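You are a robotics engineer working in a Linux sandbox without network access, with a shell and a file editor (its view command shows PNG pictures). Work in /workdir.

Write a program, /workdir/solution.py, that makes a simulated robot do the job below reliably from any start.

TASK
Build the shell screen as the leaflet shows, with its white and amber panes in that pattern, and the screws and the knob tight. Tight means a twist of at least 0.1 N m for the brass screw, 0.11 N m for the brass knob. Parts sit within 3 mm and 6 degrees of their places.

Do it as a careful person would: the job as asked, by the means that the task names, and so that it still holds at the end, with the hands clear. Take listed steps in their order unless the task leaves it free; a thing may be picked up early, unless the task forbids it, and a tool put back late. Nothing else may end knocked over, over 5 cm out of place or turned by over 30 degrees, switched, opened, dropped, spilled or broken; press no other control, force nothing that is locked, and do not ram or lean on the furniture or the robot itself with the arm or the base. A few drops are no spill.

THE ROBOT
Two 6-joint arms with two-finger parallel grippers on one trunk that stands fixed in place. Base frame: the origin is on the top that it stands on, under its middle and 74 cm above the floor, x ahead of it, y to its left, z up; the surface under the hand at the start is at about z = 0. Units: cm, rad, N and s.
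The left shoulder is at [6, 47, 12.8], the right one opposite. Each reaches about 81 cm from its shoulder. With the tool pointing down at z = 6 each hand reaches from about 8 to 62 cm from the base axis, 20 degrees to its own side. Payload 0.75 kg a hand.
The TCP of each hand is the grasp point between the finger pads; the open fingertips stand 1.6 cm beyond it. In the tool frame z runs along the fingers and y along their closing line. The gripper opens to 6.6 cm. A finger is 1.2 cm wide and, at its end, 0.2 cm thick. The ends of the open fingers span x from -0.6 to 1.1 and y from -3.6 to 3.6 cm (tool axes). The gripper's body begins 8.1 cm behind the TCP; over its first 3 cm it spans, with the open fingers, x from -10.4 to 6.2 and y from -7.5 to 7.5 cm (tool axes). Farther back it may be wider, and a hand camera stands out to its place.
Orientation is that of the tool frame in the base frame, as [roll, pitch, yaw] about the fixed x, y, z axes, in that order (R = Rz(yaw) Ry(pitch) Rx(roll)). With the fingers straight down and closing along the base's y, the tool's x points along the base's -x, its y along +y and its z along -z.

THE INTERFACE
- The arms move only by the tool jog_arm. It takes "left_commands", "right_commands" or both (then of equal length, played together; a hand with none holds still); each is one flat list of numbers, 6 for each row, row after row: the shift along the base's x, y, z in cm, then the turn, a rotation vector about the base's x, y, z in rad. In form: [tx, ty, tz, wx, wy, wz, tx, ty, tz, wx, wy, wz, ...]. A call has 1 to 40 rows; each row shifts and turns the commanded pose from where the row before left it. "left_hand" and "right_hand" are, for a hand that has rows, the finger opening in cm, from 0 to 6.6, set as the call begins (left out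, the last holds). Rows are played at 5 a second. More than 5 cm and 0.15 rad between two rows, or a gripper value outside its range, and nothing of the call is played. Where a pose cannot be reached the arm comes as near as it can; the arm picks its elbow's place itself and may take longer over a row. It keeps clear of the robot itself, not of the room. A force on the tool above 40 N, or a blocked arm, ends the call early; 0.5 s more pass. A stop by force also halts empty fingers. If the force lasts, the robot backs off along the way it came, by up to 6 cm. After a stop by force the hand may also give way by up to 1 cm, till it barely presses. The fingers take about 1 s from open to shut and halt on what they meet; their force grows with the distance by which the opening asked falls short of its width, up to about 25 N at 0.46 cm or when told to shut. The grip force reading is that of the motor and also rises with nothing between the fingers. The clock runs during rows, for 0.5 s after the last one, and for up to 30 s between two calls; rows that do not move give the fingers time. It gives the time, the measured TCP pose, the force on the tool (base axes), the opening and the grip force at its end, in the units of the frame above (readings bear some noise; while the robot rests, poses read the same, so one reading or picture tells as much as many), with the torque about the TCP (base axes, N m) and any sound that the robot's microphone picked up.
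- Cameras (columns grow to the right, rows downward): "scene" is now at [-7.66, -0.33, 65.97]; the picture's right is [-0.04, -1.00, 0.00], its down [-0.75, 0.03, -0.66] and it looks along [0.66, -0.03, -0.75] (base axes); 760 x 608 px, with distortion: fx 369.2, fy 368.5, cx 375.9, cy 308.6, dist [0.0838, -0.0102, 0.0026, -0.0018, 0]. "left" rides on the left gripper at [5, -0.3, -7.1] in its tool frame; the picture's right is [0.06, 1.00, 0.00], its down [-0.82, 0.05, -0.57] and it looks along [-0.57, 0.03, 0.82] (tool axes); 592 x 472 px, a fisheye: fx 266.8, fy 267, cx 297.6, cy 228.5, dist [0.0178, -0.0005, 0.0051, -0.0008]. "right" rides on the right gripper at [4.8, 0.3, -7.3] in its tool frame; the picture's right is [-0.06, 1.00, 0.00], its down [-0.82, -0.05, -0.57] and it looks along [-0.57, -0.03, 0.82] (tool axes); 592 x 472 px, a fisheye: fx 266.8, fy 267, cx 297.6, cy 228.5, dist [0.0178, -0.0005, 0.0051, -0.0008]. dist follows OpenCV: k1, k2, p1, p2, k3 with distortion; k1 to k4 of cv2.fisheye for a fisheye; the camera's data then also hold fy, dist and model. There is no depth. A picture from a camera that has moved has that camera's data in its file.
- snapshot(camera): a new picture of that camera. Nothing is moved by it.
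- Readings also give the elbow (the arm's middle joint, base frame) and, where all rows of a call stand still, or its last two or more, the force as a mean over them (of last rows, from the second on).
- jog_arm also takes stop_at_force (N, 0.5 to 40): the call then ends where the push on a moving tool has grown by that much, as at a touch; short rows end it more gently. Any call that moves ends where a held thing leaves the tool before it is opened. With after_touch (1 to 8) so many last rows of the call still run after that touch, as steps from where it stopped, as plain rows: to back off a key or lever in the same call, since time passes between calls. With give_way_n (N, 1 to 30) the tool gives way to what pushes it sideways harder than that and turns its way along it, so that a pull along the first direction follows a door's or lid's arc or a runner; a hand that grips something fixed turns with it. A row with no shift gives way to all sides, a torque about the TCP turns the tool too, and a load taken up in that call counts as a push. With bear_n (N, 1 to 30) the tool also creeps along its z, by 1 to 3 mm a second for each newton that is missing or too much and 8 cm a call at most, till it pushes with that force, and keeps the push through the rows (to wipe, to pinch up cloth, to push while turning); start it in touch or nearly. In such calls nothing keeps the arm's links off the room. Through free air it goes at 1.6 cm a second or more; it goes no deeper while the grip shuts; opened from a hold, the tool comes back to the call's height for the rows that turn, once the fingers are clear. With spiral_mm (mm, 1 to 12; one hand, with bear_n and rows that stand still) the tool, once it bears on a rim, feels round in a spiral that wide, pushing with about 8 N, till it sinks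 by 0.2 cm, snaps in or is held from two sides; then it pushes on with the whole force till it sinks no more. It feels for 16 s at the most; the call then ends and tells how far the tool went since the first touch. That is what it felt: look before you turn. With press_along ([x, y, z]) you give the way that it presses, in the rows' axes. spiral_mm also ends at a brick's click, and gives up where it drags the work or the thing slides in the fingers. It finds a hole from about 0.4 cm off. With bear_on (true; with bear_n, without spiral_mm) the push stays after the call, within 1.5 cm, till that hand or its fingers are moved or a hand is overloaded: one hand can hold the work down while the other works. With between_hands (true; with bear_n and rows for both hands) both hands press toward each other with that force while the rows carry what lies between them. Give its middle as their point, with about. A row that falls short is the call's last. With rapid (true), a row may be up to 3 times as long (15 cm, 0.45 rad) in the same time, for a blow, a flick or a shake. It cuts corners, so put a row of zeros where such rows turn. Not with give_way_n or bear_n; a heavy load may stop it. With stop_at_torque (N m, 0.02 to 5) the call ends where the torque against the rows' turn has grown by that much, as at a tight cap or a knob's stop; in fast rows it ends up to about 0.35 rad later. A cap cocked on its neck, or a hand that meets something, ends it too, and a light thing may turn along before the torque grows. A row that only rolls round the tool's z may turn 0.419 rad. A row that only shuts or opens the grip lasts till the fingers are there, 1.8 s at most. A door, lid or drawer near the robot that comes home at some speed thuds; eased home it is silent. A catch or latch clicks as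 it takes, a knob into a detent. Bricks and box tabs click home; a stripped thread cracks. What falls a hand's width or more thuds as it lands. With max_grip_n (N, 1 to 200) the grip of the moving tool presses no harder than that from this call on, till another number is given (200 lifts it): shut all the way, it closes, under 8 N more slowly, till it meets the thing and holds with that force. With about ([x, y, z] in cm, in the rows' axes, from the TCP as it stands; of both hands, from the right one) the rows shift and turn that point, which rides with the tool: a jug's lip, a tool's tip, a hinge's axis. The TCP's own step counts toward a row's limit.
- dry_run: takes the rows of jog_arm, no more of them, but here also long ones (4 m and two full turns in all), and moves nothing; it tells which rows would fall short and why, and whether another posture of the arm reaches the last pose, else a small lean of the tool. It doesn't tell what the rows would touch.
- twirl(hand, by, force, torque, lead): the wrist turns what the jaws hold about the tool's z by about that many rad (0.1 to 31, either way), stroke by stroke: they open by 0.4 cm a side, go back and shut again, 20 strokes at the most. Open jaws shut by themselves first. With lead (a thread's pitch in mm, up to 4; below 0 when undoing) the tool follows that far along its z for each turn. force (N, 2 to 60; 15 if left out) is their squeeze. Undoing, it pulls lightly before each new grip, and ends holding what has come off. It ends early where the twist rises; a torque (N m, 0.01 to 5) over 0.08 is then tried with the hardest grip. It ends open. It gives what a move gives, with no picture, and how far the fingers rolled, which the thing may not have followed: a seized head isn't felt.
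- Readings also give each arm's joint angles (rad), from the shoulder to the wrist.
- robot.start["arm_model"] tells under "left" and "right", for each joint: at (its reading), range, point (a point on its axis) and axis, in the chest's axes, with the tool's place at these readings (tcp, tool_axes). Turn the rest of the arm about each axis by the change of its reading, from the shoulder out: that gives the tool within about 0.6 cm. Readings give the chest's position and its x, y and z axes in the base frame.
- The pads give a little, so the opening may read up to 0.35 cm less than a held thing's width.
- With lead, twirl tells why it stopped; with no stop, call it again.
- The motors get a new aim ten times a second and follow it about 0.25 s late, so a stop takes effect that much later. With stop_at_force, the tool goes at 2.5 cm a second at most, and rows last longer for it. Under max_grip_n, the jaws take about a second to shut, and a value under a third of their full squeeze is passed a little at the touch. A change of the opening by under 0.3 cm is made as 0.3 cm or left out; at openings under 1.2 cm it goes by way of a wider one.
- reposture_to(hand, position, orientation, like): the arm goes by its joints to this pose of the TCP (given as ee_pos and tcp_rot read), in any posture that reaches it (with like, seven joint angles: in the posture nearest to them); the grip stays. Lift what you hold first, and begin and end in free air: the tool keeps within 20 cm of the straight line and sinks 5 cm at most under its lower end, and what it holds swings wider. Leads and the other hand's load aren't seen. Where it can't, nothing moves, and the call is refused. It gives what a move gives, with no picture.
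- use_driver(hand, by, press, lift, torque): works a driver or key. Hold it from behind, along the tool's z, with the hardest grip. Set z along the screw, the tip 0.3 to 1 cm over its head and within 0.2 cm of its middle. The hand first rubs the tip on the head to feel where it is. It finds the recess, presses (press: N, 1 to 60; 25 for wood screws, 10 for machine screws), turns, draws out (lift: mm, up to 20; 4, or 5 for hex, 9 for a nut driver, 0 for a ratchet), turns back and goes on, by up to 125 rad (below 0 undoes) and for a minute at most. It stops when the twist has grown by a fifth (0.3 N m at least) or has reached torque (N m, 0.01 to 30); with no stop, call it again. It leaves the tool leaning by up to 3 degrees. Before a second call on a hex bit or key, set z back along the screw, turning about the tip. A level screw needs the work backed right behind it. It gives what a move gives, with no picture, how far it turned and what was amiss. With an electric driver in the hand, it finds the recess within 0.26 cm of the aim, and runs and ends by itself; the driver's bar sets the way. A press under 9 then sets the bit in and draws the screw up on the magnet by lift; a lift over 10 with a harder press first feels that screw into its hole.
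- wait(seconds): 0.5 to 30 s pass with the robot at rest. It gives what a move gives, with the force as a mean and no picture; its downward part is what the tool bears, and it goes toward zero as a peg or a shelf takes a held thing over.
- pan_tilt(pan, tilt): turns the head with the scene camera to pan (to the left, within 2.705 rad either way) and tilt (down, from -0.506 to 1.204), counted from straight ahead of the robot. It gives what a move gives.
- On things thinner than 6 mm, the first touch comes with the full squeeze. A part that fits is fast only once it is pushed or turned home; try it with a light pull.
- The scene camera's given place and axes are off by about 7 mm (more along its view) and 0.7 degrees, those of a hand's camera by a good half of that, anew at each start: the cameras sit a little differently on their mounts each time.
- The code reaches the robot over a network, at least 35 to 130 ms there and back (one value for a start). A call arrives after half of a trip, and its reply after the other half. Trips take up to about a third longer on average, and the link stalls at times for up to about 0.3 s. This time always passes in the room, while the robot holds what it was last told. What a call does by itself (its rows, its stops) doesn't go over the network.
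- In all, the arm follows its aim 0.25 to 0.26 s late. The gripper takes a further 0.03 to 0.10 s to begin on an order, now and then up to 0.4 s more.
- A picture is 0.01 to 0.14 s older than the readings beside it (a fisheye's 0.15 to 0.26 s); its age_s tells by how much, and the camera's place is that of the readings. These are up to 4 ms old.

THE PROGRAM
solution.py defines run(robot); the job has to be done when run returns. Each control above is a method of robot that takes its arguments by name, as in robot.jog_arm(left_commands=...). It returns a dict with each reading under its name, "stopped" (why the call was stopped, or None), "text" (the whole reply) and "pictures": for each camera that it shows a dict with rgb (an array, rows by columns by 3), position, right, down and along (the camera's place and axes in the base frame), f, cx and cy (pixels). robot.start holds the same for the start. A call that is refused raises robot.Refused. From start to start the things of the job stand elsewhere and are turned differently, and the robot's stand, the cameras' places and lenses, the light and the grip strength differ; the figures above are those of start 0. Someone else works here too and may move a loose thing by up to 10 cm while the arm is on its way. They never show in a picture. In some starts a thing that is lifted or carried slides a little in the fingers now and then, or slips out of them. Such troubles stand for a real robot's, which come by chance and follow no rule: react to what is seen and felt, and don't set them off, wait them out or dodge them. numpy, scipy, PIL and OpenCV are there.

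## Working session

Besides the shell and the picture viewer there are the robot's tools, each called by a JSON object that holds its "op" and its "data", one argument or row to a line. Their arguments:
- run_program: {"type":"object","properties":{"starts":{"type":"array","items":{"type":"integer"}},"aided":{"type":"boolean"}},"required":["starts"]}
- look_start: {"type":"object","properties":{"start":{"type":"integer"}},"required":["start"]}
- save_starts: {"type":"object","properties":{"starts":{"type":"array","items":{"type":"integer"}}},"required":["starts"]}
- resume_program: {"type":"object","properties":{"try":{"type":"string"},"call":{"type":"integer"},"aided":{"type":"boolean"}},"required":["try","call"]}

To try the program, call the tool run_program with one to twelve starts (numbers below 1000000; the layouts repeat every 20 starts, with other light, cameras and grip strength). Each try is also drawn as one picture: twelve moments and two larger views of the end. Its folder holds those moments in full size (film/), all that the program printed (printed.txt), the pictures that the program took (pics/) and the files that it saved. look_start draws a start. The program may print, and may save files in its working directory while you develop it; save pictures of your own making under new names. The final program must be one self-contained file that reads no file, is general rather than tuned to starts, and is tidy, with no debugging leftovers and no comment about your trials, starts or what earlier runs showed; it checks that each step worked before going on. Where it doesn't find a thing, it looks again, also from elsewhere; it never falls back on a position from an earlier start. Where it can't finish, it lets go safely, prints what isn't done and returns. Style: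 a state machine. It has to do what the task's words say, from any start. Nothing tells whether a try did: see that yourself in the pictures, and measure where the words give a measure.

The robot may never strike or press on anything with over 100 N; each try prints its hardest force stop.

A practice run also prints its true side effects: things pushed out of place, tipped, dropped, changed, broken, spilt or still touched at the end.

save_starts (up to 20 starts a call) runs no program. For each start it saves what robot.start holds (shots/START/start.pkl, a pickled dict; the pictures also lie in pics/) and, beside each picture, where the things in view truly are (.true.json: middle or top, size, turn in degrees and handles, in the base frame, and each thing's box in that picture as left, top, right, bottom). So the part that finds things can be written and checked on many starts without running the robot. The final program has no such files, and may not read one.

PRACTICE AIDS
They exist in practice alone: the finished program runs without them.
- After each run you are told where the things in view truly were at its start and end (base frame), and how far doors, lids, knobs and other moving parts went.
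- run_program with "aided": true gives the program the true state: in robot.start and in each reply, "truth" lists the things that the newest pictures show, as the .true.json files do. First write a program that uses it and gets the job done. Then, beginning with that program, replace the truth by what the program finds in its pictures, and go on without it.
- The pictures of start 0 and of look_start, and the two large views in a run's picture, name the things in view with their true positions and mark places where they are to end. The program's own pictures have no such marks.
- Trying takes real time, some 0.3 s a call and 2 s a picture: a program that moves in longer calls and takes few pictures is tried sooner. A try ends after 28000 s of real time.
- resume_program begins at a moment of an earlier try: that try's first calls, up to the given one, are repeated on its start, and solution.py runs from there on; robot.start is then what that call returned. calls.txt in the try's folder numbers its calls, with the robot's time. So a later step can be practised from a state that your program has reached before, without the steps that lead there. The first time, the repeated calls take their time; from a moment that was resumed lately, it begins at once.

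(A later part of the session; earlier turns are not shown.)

```bash
cd /workdir; grep -v "fit 3[0-9] " runs/030_start0/printed.txt | cut -c1-230 | head -190
```

```text
== #573 t=1031 CHECK step 11 top rail frame (24.00,-2.17,-0.01|-0.0,0.0,-11.2)
   #574 right -> (22.00,-31.00,26.00|0.0,-0.0,34.4) err [0.12 0.06 0.14|-0.3 -0.3 -0.2] F [4.1, 2.6, 3.4] w 3.97 
   #575 left -> (27.11,13.54,25.13|-0.0,-37.3,-101.1) err [-0.04 0.16 -0.16|0.4 -0.1 0.0] F [-3.9, 1.5, -5.3] w 6.57 
   #576 fit RAIL score 0.84 at (24.01,-2.15,16.14|-0.3,0.2,-11.2) moved [-0.02 0.01 -0.00|-0.3 0.2 -0.0] sd [0.06 0.05 0.03|0.4 0.3 0.6]
== #576 t=1038 PARK step 12 screw frame (24.02,-2.17,-0.01|-0.0,0.0,-11.2)
== #576 t=1038 FIND step 12 screw frame (24.02,-2.17,-0.01|-0.0,0.0,-11.2)
   #578 right -> (41.93,-35.77,9.40|-0.1,-0.0,17.3) err [0.06 -0.13 -0.07|-0.1 -0.2 -0.0] F [1.8, 0.3, -0.3] w 3.97 
   #579 fit BLOCK score 0.73 at (41.51,-37.41,0.62|-0.0,0.0,82.3) moved [0.14 0.15 0.22|0.0 -0.0 -0.2] sd [0.01 0.02 0.04|0.3 0.3 0.2]
   #579 fit 2 score 0.87 at (41.71,-35.69,0.61|-0.0,0.0,82.3) moved [-0.05 -0.00 -0.00|0.0 -0.0 -0.0] sd [0.03 0.03 0.04|0.6 0.6 4.5]
== #579 t=1043 GRASP step 12 screw frame (24.02,-2.17,-0.01|-0.0,0.0,-11.2)
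   #580 right -> (41.81,-35.66,6.61|-0.0,-0.0,17.6) err [0.04 0.17 0.19|-0.1 -0.5 0.1] F [3.1, 1.3, -1.3] w 3.07 
   #581 fit BLOCK score 0.92 at (41.52,-37.43,0.62|0.1,0.0,82.2) moved [-0.02 -0.01 0.01|0.1 0.0 -0.1] sd [0.01 0.01 0.03|0.3 0.3 0.2]
   #581 fit 2 score 0.96 at (41.74,-35.71,0.62|0.1,0.0,82.2) moved [0.01 -0.01 -0.00|0.0 0.0 -0.0] sd [0.02 0.03 0.04|0.6 0.6 1.7]
   #582 right -> (41.83,-35.68,4.42|-0.0,-0.0,17.5) err [0.06 0.07 0.06|-0.0 -0.2 0.1] F [1.8, 0.3, -0.5] w 3.07 
   #583 right -> (41.83,-35.68,3.62|-0.0,-0.0,17.5) err [0.06 -0.01 -0.05|-0.1 -0.0 -0.2] F [2.5, 0.2, 1.4] w 3.07 
   #584 grip (0,) w 0.97 force 25.0
   #585 right -> (41.89,-35.71,7.56|-0.1,0.0,17.3) err [-0.05 -0.05 -0.43|0.0 0.4 -0.1] F [-2.5, -0.5, -3.5] w 0.97 
   #586 fit SCREW score 0.57 at (41.74,-35.80,4.18|0.2,-1.2,17.2) moved [0.07 0.02 -0.01|0.1 -1.5 -0.0] sd [0.04 0.03 0.03|0.8 1.3 0.6]
   #586 find_held held (-0.09,0.02,-2.96|0.1,-1.6,-0.0) 
== #586 t=1054 CARRY step 12 screw frame (24.02,-2.17,-0.01|-0.0,0.0,-11.2)
   #587 left -> (20.51,14.84,27.81|-0.0,-37.3,-101.1) err [-0.09 0.00 0.40|-0.5 -0.6 -0.0] F [3.8, -5.1, 6.2] w 6.57 
   #588 right -> (13.73,-0.15,22.38|-0.0,0.0,-11.2) err [-0.13 -0.03 0.70|1.1 0.3 -0.3] F [0.3, 6.0, 4.2] w 0.97 
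   #589 fit SCREW score 0.90 at (13.55,-0.11,20.16|1.2,-2.4,-11.6) moved [0.03 -0.01 -0.01|-0.0 -1.4 0.0] sd [0.03 0.02 0.03|0.7 1.0 0.6]
   #589 find_held held (-0.06,0.01,-2.96|0.1,-2.9,-0.0) 
   #590 fit SCREW score 0.79 at (13.58,-0.11,20.16|1.2,-2.4,-11.6) moved [-0.01 0.00 0.00|0.0 0.1 0.0] sd [0.04 0.04 0.06|0.7 1.0 0.6]
   #590 sight_both foot -0.12 -0.04 2.35 rot [ 1.23 -2.36 -0.44] held [0.07 0.01 2.96] [([13.5, -0.3, 21.3], -126.0, 3), ([41.2, -39.3, 1.4], -98.0, 0)]
== #590 t=1064 INSERT step 12 screw frame (24.08,-2.16,-0.02|-0.0,-0.0,-11.1)
   #591 right -> (13.76,-0.12,21.27|-0.0,-0.0,-11.1) err [-0.23 0.02 -0.13|0.1 0.1 -0.0] F [0.1, 4.1, 1.3] w 0.97 
   #593 fit SCREW score 0.79 at (13.72,-0.16,18.22|0.2,-2.4,-11.5) moved [0.03 -0.00 -0.00|-0.0 0.2 0.0] sd [0.03 0.02 0.03|0.7 0.9 0.6]
   #593 find_held held (-0.04,0.00,-2.96|0.0,-2.7,0.0) 
   #594 fit SCREW score 0.53 at (13.72,-0.16,18.25|0.2,-2.4,-11.5) moved [-0.00 -0.00 0.02|-0.0 0.0 0.0] sd [0.04 0.04 0.08|0.7 0.9 0.6]
   #594 sight_both foot 0.03 -0.04 0.44 rot [ 0.19 -2.34 -0.34] held [0.04 0.   2.94] [([13.6, -0.3, 19.3], -126.0, 2), ([41.2, -39.3, 1.4], -98.0, 0)]
   #594 aim [0 0] calls 4 foot 0.03 -0.04 0.44 rot [ 0.19 -2.34 -0.34] held [0.04 0.   2.94] [([13.6, -0.3, 19.3], -126.0, 2), ([41.2, -39.3, 1.4], -98.0, 0)]
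   #595 dip 1.14 (13.89,-0.00,20.21|-1.0,0.1,-11.6) F [1.3, 9.5, 3.6]
   #596 fit SCREW score 0.87 at (13.77,-0.04,17.27|-0.9,-2.0,-11.5) moved [-0.05 0.00 -0.00|0.0 0.5 -0.0] sd [0.06 0.03 0.03|0.8 1.7 0.6]
   #596 find_held held (-0.09,0.00,-2.94|0.1,-2.2,-0.0) 
   #597 fit SCREW score 0.00 at (13.77,-0.04,17.27|-0.9,-2.0,-11.6) moved [0.00 0.00 0.00|0.0 -0.0 -0.0] sd [0.07 0.04 0.09|0.8 1.7 0.6]
   #597 sight_both foot 0.07 0.08 -0.54 rot [-0.83 -2.02 -0.35] held [0.09 0.   2.94] [([13.7, -0.2, 18.3], -126.0, 1), ([41.2, -39.3, 1.4], -98.0, 0)]
   #598 right -> (13.78,-0.12,19.29|-0.0,-0.0,-11.2) err [-0.01 0.04 0.36|0.8 -0.1 -0.2] F [1.5, 10.9, 11.5] w 0.97 T
== #598 t=1074 FASTEN step 12 screw frame (24.08,-2.17,-0.02|-0.0,-0.0,-11.2)
   #599 left -> (22.00,31.00,26.00|0.0,-0.0,-34.4) err [0.07 -0.05 -0.14|-0.2 0.1 0.3] F [-0.8, 0.0, -1.9] w 6.57 
   #600 roll (2.85, 0.2) {} -> False at 2.84 Tz 0.031 (13.70,-0.10,19.62|-0.2,0.9,-81.4) w 0.97 
   #601 grip (2.58,) w 2.56 force 0.0
   #602 roll (-2.85, 0.4) {} -> False at -2.84 Tz -0.050 (13.63,-0.01,19.38|-0.5,0.9,-116.1) w 2.56 [([13.6, -0.2, 17.7], 166.0, 0), ([41.2, -39.3, 1.4], -98.0, 0), ([42.0, -29.6, 1.8], -98.0, 0)]
   #604 right -> (13.73,-0.10,19.85|0.0,-0.0,-116.0) err [0.00 -0.07 -0.07|0.7 0.4 -0.0] F [-0.7, -1.5, 0.0] w 2.56 
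   #605 grip (0,) w 0.97 force 24.8
   #606 roll (2.85, 0.2) {'stop_at_torque': 0.05} -> False at 2.84 Tz 0.028 (13.61,-0.15,19.75|-0.0,0.6,-81.6) w 0.97 
   #607 grip (2.58,) w 2.56 force 0.1
   #608 roll (-2.85, 0.4) {} -> False at -2.83 Tz 0.001 (13.64,-0.08,19.81|-0.6,0.5,-116.4) w 2.56 [([13.6, -0.3, 17.6], -156.0, 0), ([41.2, -39.3, 1.4], -98.0, 0), ([42.0, -29.6, 1.8], -98.0, 0)]
   #610 right -> (13.68,-0.14,19.76|0.0,-0.0,-116.1) err [-0.04 -0.03 0.17|0.5 -0.0 -0.4] F [-1.2, -1.0, -0.8] w 2.56 
   #611 right -> (13.68,-0.14,19.76|0.0,-0.0,-116.1) err [-0.04 0.08 0.05|0.4 0.0 -0.1] F [-0.9, -11.8, -5.8] w 2.56 
   #612 right -> (13.68,-0.14,19.76|0.0,-0.0,-116.1) err [-0.04 0.05 0.01|0.4 0.0 -0.1] F [0.4, 5.7, 2.7] w 2.56 
   #613 grip (0,) w 0.99 force 25.2
   #614 roll (2.85, 0.2) {'stop_at_torque': 0.05} -> False at 2.84 Tz 0.027 (13.54,-0.27,19.76|0.2,0.1,-81.3) w 0.97 
   #615 grip (2.58,) w 2.56 force 0.0
   #616 roll (-2.85, 0.4) {} -> False at -2.85 Tz -0.030 (13.76,-0.19,19.87|-0.3,0.4,-115.9) w 2.56 [([13.5, -0.5, 17.5], -120.0, 0), ([41.2, -39.3, 1.4], -98.0, 0), ([42.0, -29.6, 1.8], -98.0, 0)]
   #618 right -> (13.58,-0.39,19.69|-0.0,-0.0,-115.6) err [0.08 -0.02 -0.22|-0.4 0.0 0.1] F [0.0, -0.3, -1.1] w 2.56 
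   #619 right -> (13.58,-0.39,19.69|-0.0,-0.0,-115.6) err [-0.04 0.05 -0.21|-0.1 0.2 0.2] F [-1.0, -1.5, -3.0] w 2.56 
   #620 right -> (13.58,-0.39,19.69|-0.0,-0.0,-115.6) err [0.03 -0.04 -0.14|-0.1 -0.0 -0.2] F [0.5, 2.9, 0.2] w 2.56 
   #621 right -> (13.58,-0.39,19.69|-0.0,-0.0,-115.6) err [0.01 -0.07 -0.07|-0.1 0.2 0.1] F [1.3, 7.4, 3.2] w 2.56 
   #622 grip (0,) w 0.94 force 25.5
   #623 roll (2.85, 0.2) {'stop_at_torque': 0.05} -> False at 2.85 Tz 0.046 (13.57,-0.64,19.76|0.3,-0.3,-82.0) w 0.94 
   #624 grip (2.58,) w 2.54 force 0.1
   #625 roll (-2.85, 0.4) {} -> False at -2.84 Tz -0.020 (13.61,-0.50,19.92|-0.2,0.3,-116.3) w 2.54 [([13.4, -0.7, 17.5], -85.0, 0), ([41.2, -39.3, 1.4], -98.0, 0), ([42.0, -29.6, 1.8], -98.0, 0)]
   #627 right -> (13.52,-0.51,19.61|0.0,-0.0,-116.0) err [-0.09 0.02 0.08|-0.0 0.0 0.2] F [-0.3, -1.6, -1.2] w 2.54 
   #628 right -> (13.52,-0.51,19.61|0.0,-0.0,-116.0) err [-0.06 0.02 0.09|-0.0 0.0 0.0] F [-1.0, -7.7, -4.2] w 2.54 
   #629 grip (0,) w 0.94 force 24.9
   #630 roll (2.85, 0.2) {'stop_at_torque': 0.05} -> False at 2.84 Tz 0.048 (13.39,-0.62,19.71|0.2,-0.1,-81.3) w 0.92 
   #631 grip (2.58,) w 2.62 force 0.1
   #632 roll (-2.85, 0.4) {} -> False at -2.84 Tz -0.016 (13.46,-0.58,19.75|-0.1,0.3,-115.6) w 2.62 [([13.3, -0.8, 17.4], -54.0, 0), ([41.2, -39.3, 1.4], -98.0, 0), ([42.0, -29.6, 1.8], -98.0, 0)]
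   #634 right -> (13.40,-0.70,19.55|0.0,-0.0,-115.3) err [0.04 0.02 -0.24|-0.1 0.1 0.0] F [-1.9, -8.1, -5.0] w 2.62 
   #635 right -> (13.40,-0.70,19.55|0.0,-0.0,-115.3) err [-0.08 0.04 -0.01|-0.0 0.0 0.2] F [0.7, 8.4, 2.1] w 2.62 
   #636 right -> (13.40,-0.70,19.55|0.0,-0.0,-115.3) err [0.07 -0.02 -0.00|-0.0 0.2 0.1] F [0.1, -4.6, -2.9] w 2.62 
   #637 grip (0,) w 0.92 force 24.8
   #638 roll (2.85, 0.2) {'stop_at_torque': 0.05} -> False at 2.84 Tz 0.060 (13.34,-0.81,19.53|0.1,-0.0,-81.2) w 0.92 
   #639 grip (2.58,) w 2.62 force 0.1
   #640 roll (-2.85, 0.4) {} -> False at -2.83 Tz -0.004 (13.30,-0.79,19.60|-0.2,0.1,-116.4) w 2.62 [([13.3, -0.9, 17.3], -17.0, 0), ([41.2, -39.3, 1.4], -98.0, 0), ([42.0, -29.6, 1.8], -98.0, 0)]
   #642 grip (0,) w 0.92 force 25.2
   #643 jog_arm STOP stopped in row 29 (right hand): the held thing left the tool; the commanded pose is now the measured one stopped in row 29 (right hand): the held thing left the tool; the commanded pose is now the measured one
FASTEN: the right arm was stopped: stopped in row 29 (right hand): the held thing left the tool; the commanded pose is now the measured one
== #643 t=1211 RECOVER step 12 screw frame (23.95,-2.10,-0.02|-0.0,-0.0,-7.3)
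   #644 grip (6.6,) w 6.57 force 0.2
   #645 grip (1.5,) w 1.49 force 0.1
   #646 right -> (22.00,-31.00,26.00|0.0,-0.0,34.4) err [0.02 0.12 1.25|0.2 1.1 0.0] F [2.6, 0.6, 1.6] w 1.49 
== #647 t=1222 PARK step 12 screw frame (23.82,-2.44,0.00|-0.0,-0.0,-9.8)
== #647 t=1222 FASTEN step 12 screw frame (23.82,-2.44,0.00|-0.0,-0.0,-9.8)
   #648 right -> (13.49,-0.64,21.27|-0.0,-0.0,-9.8) err [-0.03 -0.11 0.54|0.9 0.1 0.0] F [-0.5, -1.6, -0.1] w 2.6 
   #649 roll (-2.85, 0.4) {} -> False at -2.84 Tz -0.047 (13.40,-0.65,21.23|-0.8,0.8,-115.7) w 2.6 [([13.3, -0.7, 17.2], 70.0, 0), ([41.2, -39.3, 1.4], -98.0, 0), ([42.0, -29.6, 1.8], -98.0, 0)]
   #651 right -> (13.43,-0.67,19.85|0.0,-0.0,-115.8) err [-0.04 0.12 -0.09|1.0 0.4 0.0] F [-0.5, -1.3, -2.0] w 2.6 
   #652 right -> (13.43,-0.67,19.85|0.0,-0.0,-115.8) err [0.04 0.11 -0.19|0.2 0.1 0.1] F [0.5, 5.2, 1.4] w 2.6 
   #653 right -> (13.43,-0.67,19.85|0.0,-0.0,-115.8) err [0.05 0.13 -0.18|0.3 0.1 0.1] F [1.2, 11.4, 4.3] w 2.6 
   #654 right -> (13.43,-0.67,19.85|0.0,-0.0,-115.8) err [0.01 -0.01 -0.19|-0.1 -0.1 0.2] F [0.7, 11.0, 4.7] w 2.6 
   #655 right -> (13.43,-0.67,19.85|0.0,-0.0,-115.8) err [-0.02 -0.02 -0.21|-0.1 -0.1 -0.2] F [2.3, 11.5, 4.0] w 2.6 
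   #656 grip (0,) w 0.97 force 24.6
   #657 jog_arm STOP stopped in row 4 (right hand): the torque grew by the amount asked; the commanded pose is now the measured one stopped in row 4 (right hand): the torque grew by the amount asked; the commanded pose is now the 
   #657 roll (2.85, 0.2) {'stop_at_torque': 0.05} -> True at -2.19 Tz -0.036 (13.20,-0.64,19.59|-0.4,-0.2,-153.1) w 0.92 
   #658 jog_arm STOP stopped in row 3 (right hand): the torque grew by the amount asked; the commanded pose is now the measured one stopped in row 3 (right hand): the torque grew by the amount asked; the commanded pose is now the 
   #658 roll (2.85, 0.1) {'stop_at_torque': 0.05} -> True at -2.14 Tz 0.009 (13.11,-0.65,19.61|-0.2,-0.2,-155.8) w 0.9 
   #659 grip (2.58,) w 2.6 force 0.1
   #660 right -> (13.14,-0.65,22.59|-0.2,-0.2,-155.4) err [-0.07 0.07 0.71|1.2 -0.0 0.1] F [-0.6, 0.2, -3.4] w 2.6 
== #660 t=1249 CHECK step 12 screw frame (23.91,-2.29,-0.02|-0.0,0.0,-9.2)
   #662 right -> (13.57,-0.59,22.75|-0.0,0.0,-9.2) err [0.19 0.08 0.32|-0.2 -0.0 0.4] F [-1.1, -9.9, -6.0] w 2.6 
   #663 fit SCREW score 0.92 at (13.33,-0.58,16.21|-0.0,0.0,-10.0) moved [0.01 0.00 -0.04|-0.0 0.0 -0.0] sd [0.08 0.03 0.19|0.5 1.1 0.6]
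   #664 right -> (22.00,-31.00,26.00|0.0,-0.0,34.4) err [0.07 0.08 0.38|0.2 -0.4 -0.1] F [-0.1, 2.2, 1.8] w 2.6 
== #664 t=1264 PARK step 13 screw frame (23.73,-2.41,-0.02|-0.0,0.0,-10.0)
== #664 t=1264 FIND step 13 screw frame (23.73,-2.41,-0.02|-0.0,0.0,-10.0)
   #666 right -> (41.48,-39.20,9.41|-0.0,-0.0,12.4) err [0.10 0.05 0.33|-0.2 -0.2 0.5] F [-0.9, -0.9, -1.4] w 4.12 
   #667 fit BLOCK score 0.80 at (41.55,-37.39,0.80|-0.0,-0.1,81.8) moved [0.11 0.09 0.39|0.0 -0.1 -0.9] sd [0.01 0.02 0.05|0.3 0.3 0.3]
   #667 fit 2 score 0.70 at (41.26,-39.14,0.79|-0.0,-0.1,81.9) moved [-0.04 0.01 -0.00|-0.0 -0.0 0.1] sd [0.03 0.03 0.04|0.6 0.6 4.5]
== #667 t=1269 GRASP step 13 screw frame (23.73,-2.41,-0.02|-0.0,0.0,-10.0)
   #668 right -> (41.36,-39.12,6.79|0.0,-0.0,12.6) err [0.08 0.02 0.02|-0.2 -0.1 0.2] F [-2.5, 0.0, -2.1] w 3.11 
   #669 fit BLOCK score 0.95 at (41.54,-37.42,0.82|0.1,-0.2,81.6) moved [-0.03 0.00 0.02|0.1 -0.1 -0.2] sd [0.01 0.01 0.04|0.3 0.3 0.2]
   #669 fit 2 score 0.76 at (41.25,-39.17,0.81|0.1,-0.1,81.7) moved [0.00 -0.00 -0.00|0.0 0.0 0.0] sd [0.03 0.03 0.04|0.6 0.6 1.7]
   #670 right -> (41.35,-39.15,4.61|0.0,-0.0,12.5) err [0.07 -0.14 -0.07|-0.2 -0.1 -0.1] F [-2.1, -0.3, -2.3] w 3.11 
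   #671 right -> (41.35,-39.15,3.81|0.0,-0.0,12.5) err [0.09 -0.13 0.07|-0.2 -0.2 0.3] F [-1.6, 0.0, -0.6] w 3.11 
   #672 right -> (41.35,-39.15,3.81|0.0,-0.0,12.5) err [0.03 -0.05 0.07|-0.0 -0.1 0.1] F [-3.0, -0.3, -1.9] w 3.11 
   #673 grip (0,) w 0.97 force 25.0
   #674 right -> (41.38,-39.19,7.88|-0.1,-0.1,12.5) err [0.01 0.06 -0.06|0.1 0.2 0.2] F [5.1, 1.4, 0.1] w 0.97 
   #675 fit SCREW score 0.91 at (41.42,-39.13,4.72|0.5,-1.9,12.7) moved [0.16 0.03 -0.00|0.4 -2.0 -0.0] sd [0.03 0.02 0.03|0.7 0.9 0.6]
   #675 find_held held (0.04,0.03,-3.07|0.4,-1.9,-0.0) 
== #675 t=1282 CARRY step 13 screw frame (23.73,-2.41,-0.02|-0.0,0.0,-10.0)
   #676 left -> (33.15,12.19,27.81|-0.0,-37.3,-100.0) err [0.06 0.02 -0.13|0.6 -0.5 -0.2] F [4.2, -4.4, 2.6] w 6.57 
   #677 right -> (34.12,-4.26,22.48|-0.0,0.0,-10.0) err [-0.44 -0.09 0.27|0.6 -0.1 -0.2] F [-3.8, -5.7, -3.5] w 0.97 
   #678 fit SCREW score 0.90 at (33.77,-4.34,19.58|1.0,-3.0,-10.2) moved [-0.02 0.00 -0.00|0.1 -0.9 0.0] sd [0.03 0.02 0.03|0.7 0.9 0.6]
   #678 find_held held (0.02,0.03,-3.08|0.5,-2.8,-0.0) 
   #679 fit SCREW score 0.90 at (33.73,-4.33,19.62|1.0,-3.0,-10.1) moved [-0.00 -0.00 0.05|-0.0 -0.0 0.0] sd [0.04 0.04 0.05|0.7 0.9 0.6]
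   #679 sight_both foot -0.39 -0.24 1.81 rot [ 1.01 -2.96 -0.26] held [-0.02  0.02  3.03] [([13.3, -0.8, 17.2], 58.0, 0), ([33.6, -4.5, 20.5], -120.0, 3)]
== #679 t=1292 INSERT step 13 screw frame (23.73,-2.38,-0.02|-0.0,-0.0,-9.8)
   #680 right -> (34.13,-4.18,21.34|-0.0,-0.0,-9.8) err [-0.06 -0.16 0.10|0.3 0.1 0.1] F [2.1, 3.3, 2.5] w 0.97 
   #689 fit SCREW score 0.93 at (34.21,-4.29,18.15|0.4,-2.9,-10.0) moved [0.00 0.01 -0.00|0.2 -0.5 -0.0] sd [0.03 0.02 0.03|0.7 1.0 0.6]
   #689 find_held held (0.02,0.03,-3.03|0.7,-3.4,-0.0) 
   #690 fit SCREW score 0.98 at (34.20,-4.28,18.13|0.4,-2.9,-9.9) moved [0.00 0.00 -0.02|0.0 -0.0 -0.0] sd [0.04 0.04 0.07|0.7 1.0 0.6]
   #690 sight_both foot 0.08 -0.12 0.32 rot [ 0.48 -2.86 -0.19] held [-0.02  0.04  3.05] [([13.3, -0.8, 17.2], 58.0, 0), ([34.1, -4.5, 19.0], -120.0, 2)]
   #692 aim [0 0] calls 13 foot 0.00 -0.09 0.35 rot [ 0.43 -2.84 -0.04] held [-0.02  0.04  3.05] [([13.3, -0.8, 17.2], 58.0, 0), ([34.1, -4.5, 19.0], -120.0, 2)]
   #693 dip 1.05 (34.26,-4.09,19.92|-1.7,1.1,-9.8) F [5.9, 7.5, 5.4]
   #694 fit SCREW score 0.99 at (34.24,-4.17,16.82|-1.1,-2.4,-9.8) moved [0.03 -0.01 -0.00|-0.1 -0.0 0.0] sd [0.06 0.04 0.03|0.9 1.6 0.6]
   #694 find_held held (0.05,0.03,-3.05|0.6,-3.4,-0.0) 
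   #695 fit SCREW score 0.00 at (34.22,-4.16,16.82|-1.1,-2.4,-9.7) moved [0.00 0.00 0.00|0.0 0.0 0.0] sd [0.06 0.05 0.09|0.9 1.6 0.6]
   #695 sight_both foot 0.02 -0.01 -0.99 rot [-1.03 -2.41  0.02] held [-0.05  0.03  3.05] [([13.4, -0.8, 17.2], 58.0, 0), ([34.1, -4.3, 17.7], -121.0, 0)]
   #696 right -> (34.14,-4.16,19.41|-0.1,-0.0,-9.8) err [0.04 0.03 0.47|0.7 -0.4 -0.1] F [8.7, 13.3, 12.4] w 0.97 T
== #696 t=1317 FASTEN step 13 screw frame (23.78,-2.37,-0.02|-0.1,-0.0,-9.8)
   #697 left -> (22.00,31.00,26.00|0.0,-0.0,-34.4) err [0.00 -0.08 0.03|-0.3 -0.3 0.4] F [2.7, -2.2, 3.4] w 6.57 
   #698 roll (2.85, 0.2) {} -> False at 2.83 Tz 0.042 (34.14,-4.16,19.84|0.2,0.8,-105.0) w 0.97 
   #699 grip (2.58,) w 2.56 force 0.1
   #700 roll (-2.85, 0.4) {} -> False at -2.83 Tz -0.034 (34.00,-3.96,19.86|-0.2,1.0,-140.2) w 2.56 [([13.4, -0.8, 17.2], 58.0, 0), ([34.1, -4.3, 17.7], 145.0, 0), ([42.0, -29.6, 1.8], -98.0, 0)]
   #702 right -> (33.94,-4.15,19.86|0.0,-0.0,-139.9) err [-0.02 0.11 -0.17|0.5 -0.3 0.2] F [7.8, 13.1, 5.4] w 2.56 
   #703 right -> (33.94,-4.15,19.86|0.0,-0.0,-139.9) err [-0.09 0.02 0.38|0.3 -0.1 -0.0] F [-6.2, -9.7, -6.3] w 2.56 
   #704 right -> (33.94,-4.15,19.86|0.0,-0.0,-139.9) err [0.05 0.16 0.03|0.5 -0.3 -0.1] F [6.3, 9.1, 4.6] w 2.56 
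   #705 right -> (33.94,-4.15,19.86|0.0,-0.0,-139.9) err [-0.01 0.07 -0.14|0.1 -0.1 -0.1] F [1.3, 2.2, 1.0] w 2.56 
   #706 right -> (33.94,-4.15,19.86|0.0,-0.0,-139.9) err [-0.02 0.03 -0.23|0.0 -0.0 -0.2] F [2.9, 5.6, 1.8] w 2.56 
   #707 grip (0,) w 0.97 force 25.1
   #708 roll (2.85, 0.2) {'stop_at_torque': 0.05} -> False at 2.84 Tz 0.069 (33.84,-4.15,20.02|0.3,0.2,-105.1) w 0.97 
   #709 grip (2.58,) w 2.56 force 0.1
   #710 roll (-2.85, 0.4) {} -> False at -2.84 Tz 0.008 (33.77,-4.19,19.96|-0.2,0.0,-139.8) w 2.56 [([13.4, -0.8, 17.2], 58.0, 0), ([34.2, -4.2, 17.6], -178.0, 0), ([42.0, -29.6, 1.8], -98.0, 0)]
   #712 right -> (34.10,-4.10,19.78|0.0,-0.0,-139.5) err [-0.14 0.08 0.33|0.2 -0.1 0.0] F [-7.3, -10.6, -6.4] w 2.56 
   #713 right -> (34.10,-4.10,19.78|0.0,-0.0,-139.5) err [-0.02 0.07 0.10|0.1 -0.2 -0.1] F [6.3, 9.7, 5.5] w 2.56 
   #714 right -> (34.10,-4.10,19.78|0.0,-0.0,-139.5) err [-0.07 -0.03 -0.10|-0.2 -0.0 -0.1] F [-1.4, -1.8, -2.6] w 2.56 
   #715 grip (0,) w 0.97 force 25.3
   #716 roll (2.85, 0.2) {'stop_at_torque': 0.05} -> False at 2.85 Tz 0.053 (34.13,-4.34,19.73|0.3,-0.0,-105.8) w 0.97 
   #717 grip (2.58,) w 2.56 force 0.1
   #718 roll (-2.85, 0.4) {} -> False at -2.83 Tz 0.038 (33.99,-4.20,19.91|-0.2,0.2,-140.5) w 2.56 [([13.5, -0.8, 17.2], 58.0, 0), ([34.3, -4.3, 17.5], -143.0, 0), ([42.0, -29.6, 1.8], -98.0, 0)]
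   #720 right -> (34.26,-4.21,19.70|0.0,-0.0,-140.2) err [-0.17 0.07 -0.05|0.0 -0.1 0.3] F [-5.9, -9.6, -6.1] w 2.56 
   #721 right -> (34.26,-4.21,19.70|0.0,-0.0,-140.2) err [0.00 0.01 -0.10|-0.2 0.1 -0.0] F [2.1, 3.6, 0.6] w 2.56 
   #722 right -> (34.26,-4.21,19.70|0.0,-0.0,-140.2) err [0.01 0.02 -0.22|-0.2 0.1 -0.1] F [3.9, 6.6, 1.9] w 2.56 
   #723 right -> (34.26,-4.21,19.70|0.0,-0.0,-140.2) err [-0.05 -0.02 -0.00|-0.1 0.2 -0.0] F [3.8, 6.8, 2.1] w 2.56 
   #724 grip (0,) w 0.97 force 24.7
   #725 roll (2.85, 0.2) {'stop_at_torque': 0.05} -> False at 2.84 Tz 0.062 (34.14,-4.26,19.80|-0.0,0.1,-105.8) w 0.99 
   #726 grip (2.58,) w 2.58 force 0.0
   #727 roll (-2.85, 0.4) {} -> False at -2.83 Tz -0.022 (34.19,-4.26,20.00|-0.1,0.2,-140.6) w 2.58 [([13.6, -0.8, 17.2], 58.0, 0), ([34.3, -4.4, 17.5], -105.0, 0), ([42.0, -29.6, 1.8], -98.0, 0)]
   #729 right -> (34.43,-4.25,19.62|-0.0,-0.0,-140.2) err [-0.19 0.12 0.06|-0.0 0.1 0.2] F [-6.4, -9.2, -7.2] w 2.58 
   #730 right -> (34.43,-4.25,19.62|0.0,-0.0,-140.2) err [-0.10 -0.03 -0.01|-0.1 0.2 0.2] F [-4.7, -8.5, -6.1] w 2.58 
   #731 right -> (34.43,-4.25,19.62|0.0,-0.0,-140.2) err [-0.01 0.10 0.34|0.5 -0.2 -0.0] F [6.3, 10.0, 5.5] w 2.58 
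   #732 right -> (34.43,-4.25,19.62|0.0,-0.0,-140.2) err [-0.02 0.03 0.04|-0.0 -0.1 -0.1] F [-3.4, -6.5, -5.3] w 2.58 
   #733 grip (0,) w 0.9 force 24.9
   #734 roll (2.85, 0.2) {'stop_at_torque': 0.05} -> False at 2.84 Tz 0.051 (34.23,-4.34,19.79|0.1,0.1,-105.8) w 0.94 
   #735 grip (2.58,) w 2.54 force 0.1
   #736 roll (-2.85, 0.4) {} -> False at -2.83 Tz -0.071 (34.35,-4.46,19.70|0.1,0.0,-140.8) w 2.54 [([13.7, -0.8, 17.2], 57.0, 0), ([34.4, -4.7, 17.4], -75.0, 0), ([42.0, -29.6, 1.8], -98.0, 0)]
   #738 right -> (34.42,-4.57,19.56|-0.0,-0.0,-140.4) err [-0.16 0.01 -0.00|0.1 -0.1 0.4] F [3.3, 3.9, 0.7] w 2.54 
   #739 right -> (34.42,-4.57,19.56|-0.0,-0.0,-140.4) err [0.04 -0.04 -0.00|-0.3 0.1 -0.2] F [5.2, 8.7, 3.2] w 2.54 
   #740 grip (0,) w 0.97 force 25.3
   #741 roll (2.85, 0.2) {'stop_at_torque': 0.05} -> False at 2.84 Tz 0.012 (34.26,-4.66,19.54|-0.1,-0.2,-105.9) w 0.97 
   #742 grip (2.58,) w 2.56 force 0.0
   #743 roll (-2.85, 0.4) {} -> False at -2.83 Tz -0.011 (34.47,-4.72,19.85|-0.1,0.1,-141.2) w 2.56 [([13.8, -0.8, 17.2], 57.0, 0), ([34.5, -4.9, 17.3], -37.0, 0), ([42.0, -29.6, 1.8], -98.0, 0)]
   #745 right -> (34.42,-4.76,19.56|0.0,-0.0,-140.9) err [-0.05 -0.00 -0.07|0.1 -0.0 0.1] F [-1.0, -1.9, -2.0] w 2.56 
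   #746 grip (0,) w 0.92 force 24.6
   #747 jog_arm STOP stopped in row 26 (right hand): the torque grew by the amount asked; the commanded pose is now the measured one stopped in row 26 (right hand): the torque grew by the amount asked; the commanded pose is now th
   #747 roll (2.85, 0.2) {'stop_at_torque': 0.05} -> True at 2.01 Tz -0.114 (34.37,-5.01,19.61|0.0,-0.4,-58.5) w 0.92 
   #748 jog_arm STOP stopped in row 3 (right hand): the torque grew by the amount asked; the commanded pose is now the measured one stopped in row 3 (right hand): the torque grew by the amount asked; the commanded pose is now the 
   #748 roll (2.85, 0.1) {'stop_at_torque': 0.05} -> True at 2.04 Tz -0.045 (34.38,-5.06,19.63|-0.1,-0.6,-60.2) w 0.92 
   #749 grip (2.58,) w 2.62 force 0.1
```

View /workdir/runs/030_start0/film.png

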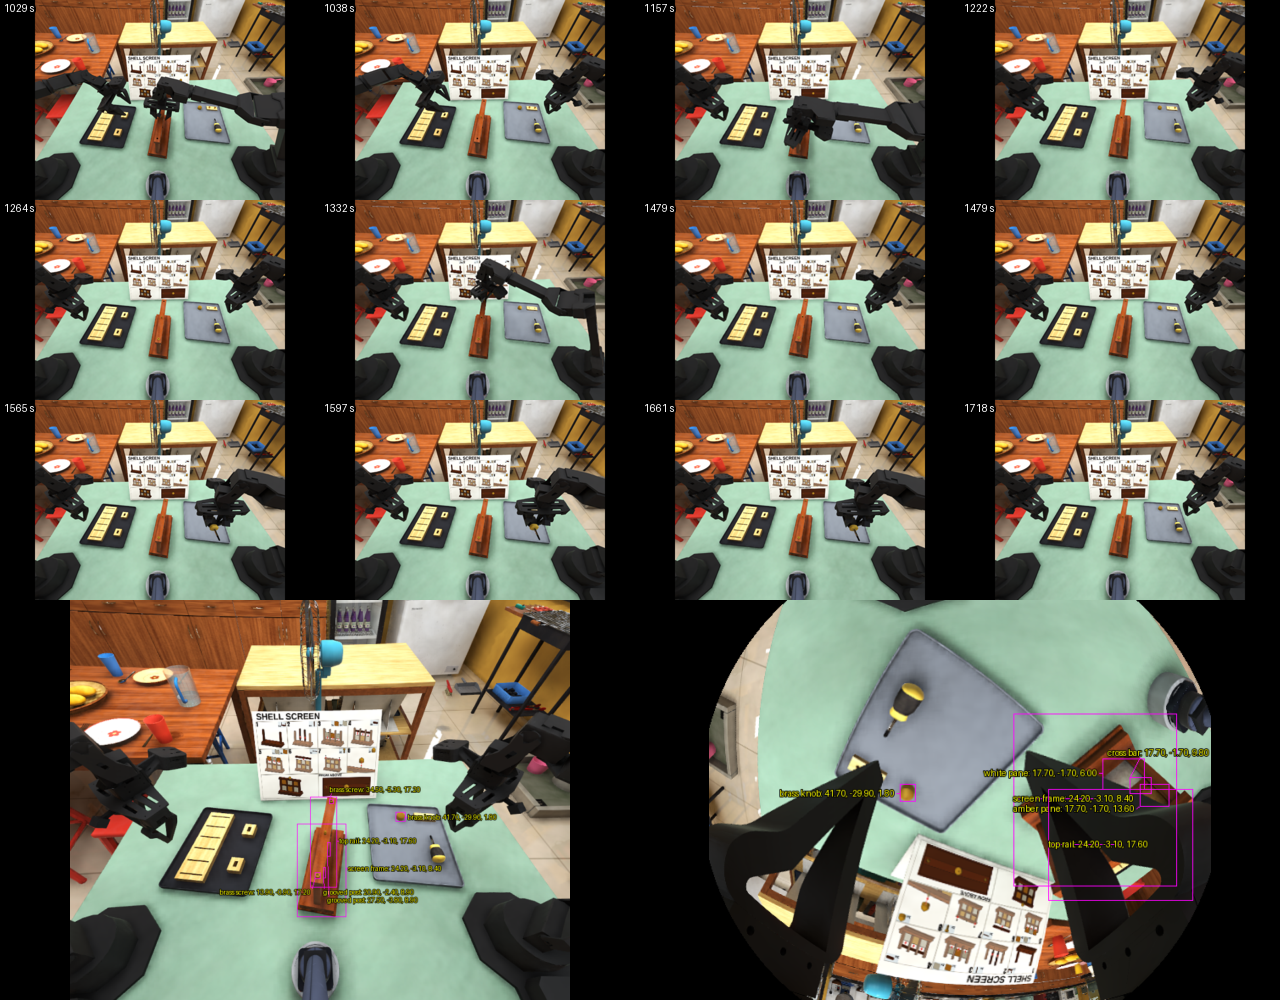

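```bash
cd /workdir && sed -n '/#749 grip/,/#803/p' runs/030_start0/printed.txt | grep -v "fit 3[0-9] " | cut -c1-250
```

```text
   #749 grip (2.58,) w 2.62 force 0.1
   #750 right -> (34.49,-4.96,22.62|0.3,-0.5,-60.0) err [-0.00 0.15 1.44|1.8 -1.1 0.2] F [3.1, 5.7, 3.9] w 2.62 
== #750 t=1470 CHECK step 13 screw frame (24.07,-2.97,-0.02|-0.1,-0.0,-9.5)
   #751 right -> (34.59,-4.70,22.76|-0.1,-0.0,-9.5) err [0.04 0.01 0.03|0.1 -0.4 0.4] F [-5.4, -6.9, -5.7] w 2.62 
   #752 fit SCREW score 0.78 at (34.44,-5.00,16.18|-0.0,-0.1,-11.8) moved [-0.02 -0.01 -0.08|0.0 -0.1 -0.0] sd [0.08 0.03 0.18|0.5 1.1 0.6]
   #753 right -> (22.00,-31.00,26.00|0.0,-0.0,34.4) err [0.06 0.00 0.05|-0.2 -0.6 0.3] F [4.6, 2.9, 4.4] w 2.62 
== #753 t=1479 PARK step 14 screwdriver frame (24.10,-2.86,-0.02|-0.1,-0.0,-11.8)
== #753 t=1479 FIND step 14 screwdriver frame (24.10,-2.86,-0.02|-0.1,-0.0,-11.8)
   #755 right -> (26.34,-35.52,8.26|-0.0,-0.2,169.3) err [0.32 0.08 -0.03|0.6 -0.6 -0.0] F [0.7, -0.8, -0.2] w 6.32 
   #756 fit 5 score 0.74 at (26.38,-35.41,0.22|-0.0,1.1,-9.4) moved [-0.07 0.12 -0.19|-0.1 0.9 1.3] sd [0.02 0.02 0.03|0.6 0.3 0.2]
== #756 t=1489 GRASP step 14 screwdriver frame (24.10,-2.86,-0.02|-0.1,-0.0,-11.8)
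   #757 right -> (26.28,-35.39,5.07|0.0,-0.0,170.6) err [0.15 0.08 -0.17|0.1 -0.6 0.1] F [-0.9, -0.5, -0.7] w 5.31 
   #758 fit 5 score 0.62 at (26.35,-35.45,0.33|-0.0,1.3,-8.9) moved [-0.03 -0.05 0.11|-0.0 1.3 0.5] sd [0.01 0.02 0.02|0.6 0.3 0.1]
   #759 right -> (26.25,-35.44,2.98|0.0,-0.0,171.1) err [0.06 0.14 -0.08|0.3 -0.4 0.2] F [2.7, 2.6, -1.2] w 5.31 
   #760 right -> (26.25,-35.44,2.18|0.0,-0.0,171.1) err [0.14 0.02 0.14|0.2 -0.5 0.1] F [1.5, 0.2, 0.7] w 5.31 
   #761 right -> (26.25,-35.44,2.18|0.0,-0.0,171.1) err [-0.02 0.01 -0.08|-0.0 0.1 0.2] F [1.9, 1.6, -0.4] w 5.31 
   #762 grip (0,) w 3.23 force 25.4
   #763 right -> (26.21,-35.42,6.10|-0.1,-0.2,171.4) err [-0.23 -0.11 -0.22|-0.4 0.5 -0.1] F [-1.4, -1.1, -5.6] w 3.23 
   #764 fit DRIVER score 0.51 at (32.96,-36.61,4.72|-7.5,-82.0,-0.9) moved [-0.32 0.13 0.07|0.4 2.2 0.8] sd [0.03 0.01 0.01|0.1 0.2 0.8]
   #764 find_held held (-6.93,-0.13,-1.07|-5.8,-82.7,-173.8) []
== #764 t=1502 STAND_UP step 14 screwdriver frame (24.10,-2.86,-0.02|-0.1,-0.0,-11.8)
   #765 right -> (26.35,-35.45,13.00|0.0,-0.0,124.1) err [-0.17 -0.12 -0.03|0.2 0.2 0.4] F [-2.0, 0.0, -3.4] w 3.23 
   #766 right -> (25.18,-33.96,8.08|-0.0,-65.5,124.1) err [0.09 -0.21 -0.18|-0.2 -0.5 0.1] F [-3.5, 0.0, -0.2] w 3.23 
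   #767 grip (0, 12) w 3.25 force 13.1
   #768 right -> (25.18,-33.96,6.78|-0.0,-65.5,124.1) err [0.08 0.25 0.11|0.3 -0.4 0.1] F [-0.7, 2.4, 5.2] w 3.23 T
   #769 right -> (26.42,-35.29,6.98|0.0,-42.6,124.1) err [0.08 -0.06 -0.17|0.0 0.3 -0.2] F [4.9, -0.6, -3.3] w 3.23 T
   #770 fit DRIVER score 0.21 at (26.61,-35.20,-0.27|1.2,-0.2,-55.6) moved [-0.04 0.13 0.06|1.0 -0.5 -0.3] sd [0.07 0.02 0.01|0.3 0.7 0.7]
   #770 fit DRIVER score 0.25 at (26.98,-36.73,0.19|-2.7,-8.8,-54.6) moved [1.42 -0.44 0.53|-2.8 -9.1 0.5] sd [0.07 0.03 0.01|0.4 0.8 2.0]
STAND_UP: the screwdriver is not as it was in the fingers
== #770 t=1518 RECOVER step 14 screwdriver frame (24.10,-2.86,-0.02|-0.1,-0.0,-11.8)
   #771 grip (6.6,) w 6.57 force 0.1
   #772 grip (0,) w 3.23 force 24.1
   #774 right -> (15.00,-20.00,25.18|-0.0,-0.0,0.0) err [-0.19 0.03 0.03|0.4 -0.7 -0.1] F [0.7, 1.3, 0.3] w 3.23 
== #775 t=1532 PARK step 14 screwdriver frame (24.32,-2.92,-0.00|-0.0,-0.0,-12.0)
== #775 t=1532 STAND_UP step 14 screwdriver frame (24.32,-2.92,-0.00|-0.0,-0.0,-12.0)
   #776 right -> (26.35,-35.45,13.00|0.0,-0.0,124.1) err [0.12 0.09 0.10|0.3 -0.3 -0.3] F [3.4, 1.5, 0.9] w 3.23 
   #777 right -> (25.10,-33.84,8.14|0.0,-25.4,124.1) err [-0.05 0.00 0.05|-0.0 -0.4 -0.0] F [-1.2, 0.9, -1.1] w 3.23 
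   #778 grip (0, 12) w 3.23 force 13.3
   #779 right -> (25.10,-33.84,6.84|0.0,-25.4,124.1) err [0.09 0.05 -0.01|0.1 -0.1 -0.1] F [0.6, -0.2, 1.8] w 3.23 T
   #780 right -> (26.30,-35.40,6.98|0.0,-2.5,124.1) err [0.02 0.11 0.08|0.2 0.0 0.1] F [6.6, 2.4, -1.3] w 3.23 T
   #781 fit DRIVER score 0.14 at (26.55,-35.42,-0.05|1.0,0.5,-55.0) moved [0.04 0.01 0.01|0.3 0.2 -0.0] sd [0.06 0.05 0.04|0.4 0.5 0.6]
   #781 fit DRIVER score 0.14 at (26.55,-35.13,-0.12|3.1,12.0,-54.7) moved [-0.20 0.17 -0.06|2.4 11.7 -0.1] sd [0.17 0.24 0.08|1.6 1.1 1.7]
STAND_UP: the screwdriver is not as it was in the fingers
== #781 t=1551 RECOVER step 14 screwdriver frame (24.32,-2.92,-0.00|-0.0,-0.0,-12.0)
   #782 grip (6.6,) w 6.57 force 0.1
   #783 grip (0,) w 3.23 force 25.5
   #785 right -> (15.00,-20.00,26.99|-0.0,-0.0,0.0) err [-0.21 -0.12 -0.05|0.4 -0.4 -0.1] F [1.3, 2.1, 0.4] w 3.23 
== #786 t=1565 PARK step 14 screwdriver frame (24.32,-2.92,-0.00|-0.0,-0.0,-12.0)
== #786 t=1565 STAND_UP step 14 screwdriver frame (24.32,-2.92,-0.00|-0.0,-0.0,-12.0)
   #787 right -> (26.35,-35.45,13.00|0.0,-0.0,124.1) err [-0.06 0.07 0.04|0.1 -0.5 -0.2] F [-0.7, -0.8, -3.0] w 3.23 
   #788 right -> (26.03,-35.20,8.42|0.0,-0.0,124.1) err [-0.02 0.11 -0.16|0.3 -0.2 0.0] F [1.1, 1.9, -3.5] w 3.23 
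   #789 grip (0, 12) w 3.23 force 12.9
   #790 right -> (26.03,-35.20,7.12|0.0,-0.0,124.1) err [0.18 0.12 0.06|0.2 -0.1 -0.1] F [-1.9, -1.4, -3.3] w 3.23 T
   #791 right -> (26.39,-35.31,6.98|0.0,-0.0,124.1) err [-0.09 -0.08 -0.01|-0.0 0.4 -0.1] F [-1.0, 0.9, -1.7] w 3.23 T
   #792 fit DRIVER score 0.14 at (26.65,-35.70,-0.13|0.5,-0.7,-55.2) moved [0.23 0.04 0.02|0.4 -1.0 -0.0] sd [0.06 0.07 0.04|0.6 0.5 0.6]
   #792 fit DRIVER score 0.19 at (26.28,-34.93,-0.37|2.4,14.0,-55.9) moved [-0.62 0.17 -0.23|2.4 13.8 -0.9] sd [0.21 0.27 0.09|1.8 1.4 1.5]
STAND_UP: the screwdriver is not as it was in the fingers
== #792 t=1582 RECOVER step 14 screwdriver frame (24.32,-2.92,-0.00|-0.0,-0.0,-12.0)
   #793 grip (6.6,) w 6.57 force 0.1
   #794 grip (0,) w 3.23 force 24.7
   #796 right -> (15.00,-20.00,27.00|-0.0,-0.0,0.0) err [-0.05 -0.14 0.08|0.9 -0.3 -0.1] F [-1.3, -5.4, -7.2] w 3.23 
== #797 t=1597 PARK step 14 screwdriver frame (24.32,-2.92,-0.00|-0.0,-0.0,-12.0)
== #797 t=1597 STAND_UP step 14 screwdriver frame (24.32,-2.92,-0.00|-0.0,-0.0,-12.0)
   #798 right -> (26.35,-35.45,13.00|0.0,-0.0,124.1) err [0.23 0.01 0.06|0.3 -0.6 -0.2] F [-0.1, -1.0, 0.1] w 3.23 
   #799 right -> (26.19,-35.46,8.43|0.0,-0.0,124.1) err [0.05 0.06 0.25|0.2 -0.5 -0.0] F [1.7, 1.3, 2.7] w 3.23 
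   #800 grip (0, 12) w 3.23 force 12.8
   #801 right -> (26.19,-35.46,7.13|0.0,-0.0,124.1) err [-0.09 -0.07 -0.04|-0.2 -0.0 -0.2] F [-2.5, -1.5, -3.1] w 3.23 T
   #802 right -> (26.11,-35.55,6.98|0.0,-0.0,124.1) err [-0.10 -0.00 -0.06|-0.0 -0.1 -0.2] F [-2.6, -1.3, -1.1] w 3.23 T
   #803 fit DRIVER score 0.12 at (26.39,-35.87,-0.15|0.6,-0.8,-55.3) moved [0.22 0.02 0.02|0.2 -0.7 -0.0] sd [0.06 0.07 0.04|0.7 0.6 0.6]
```

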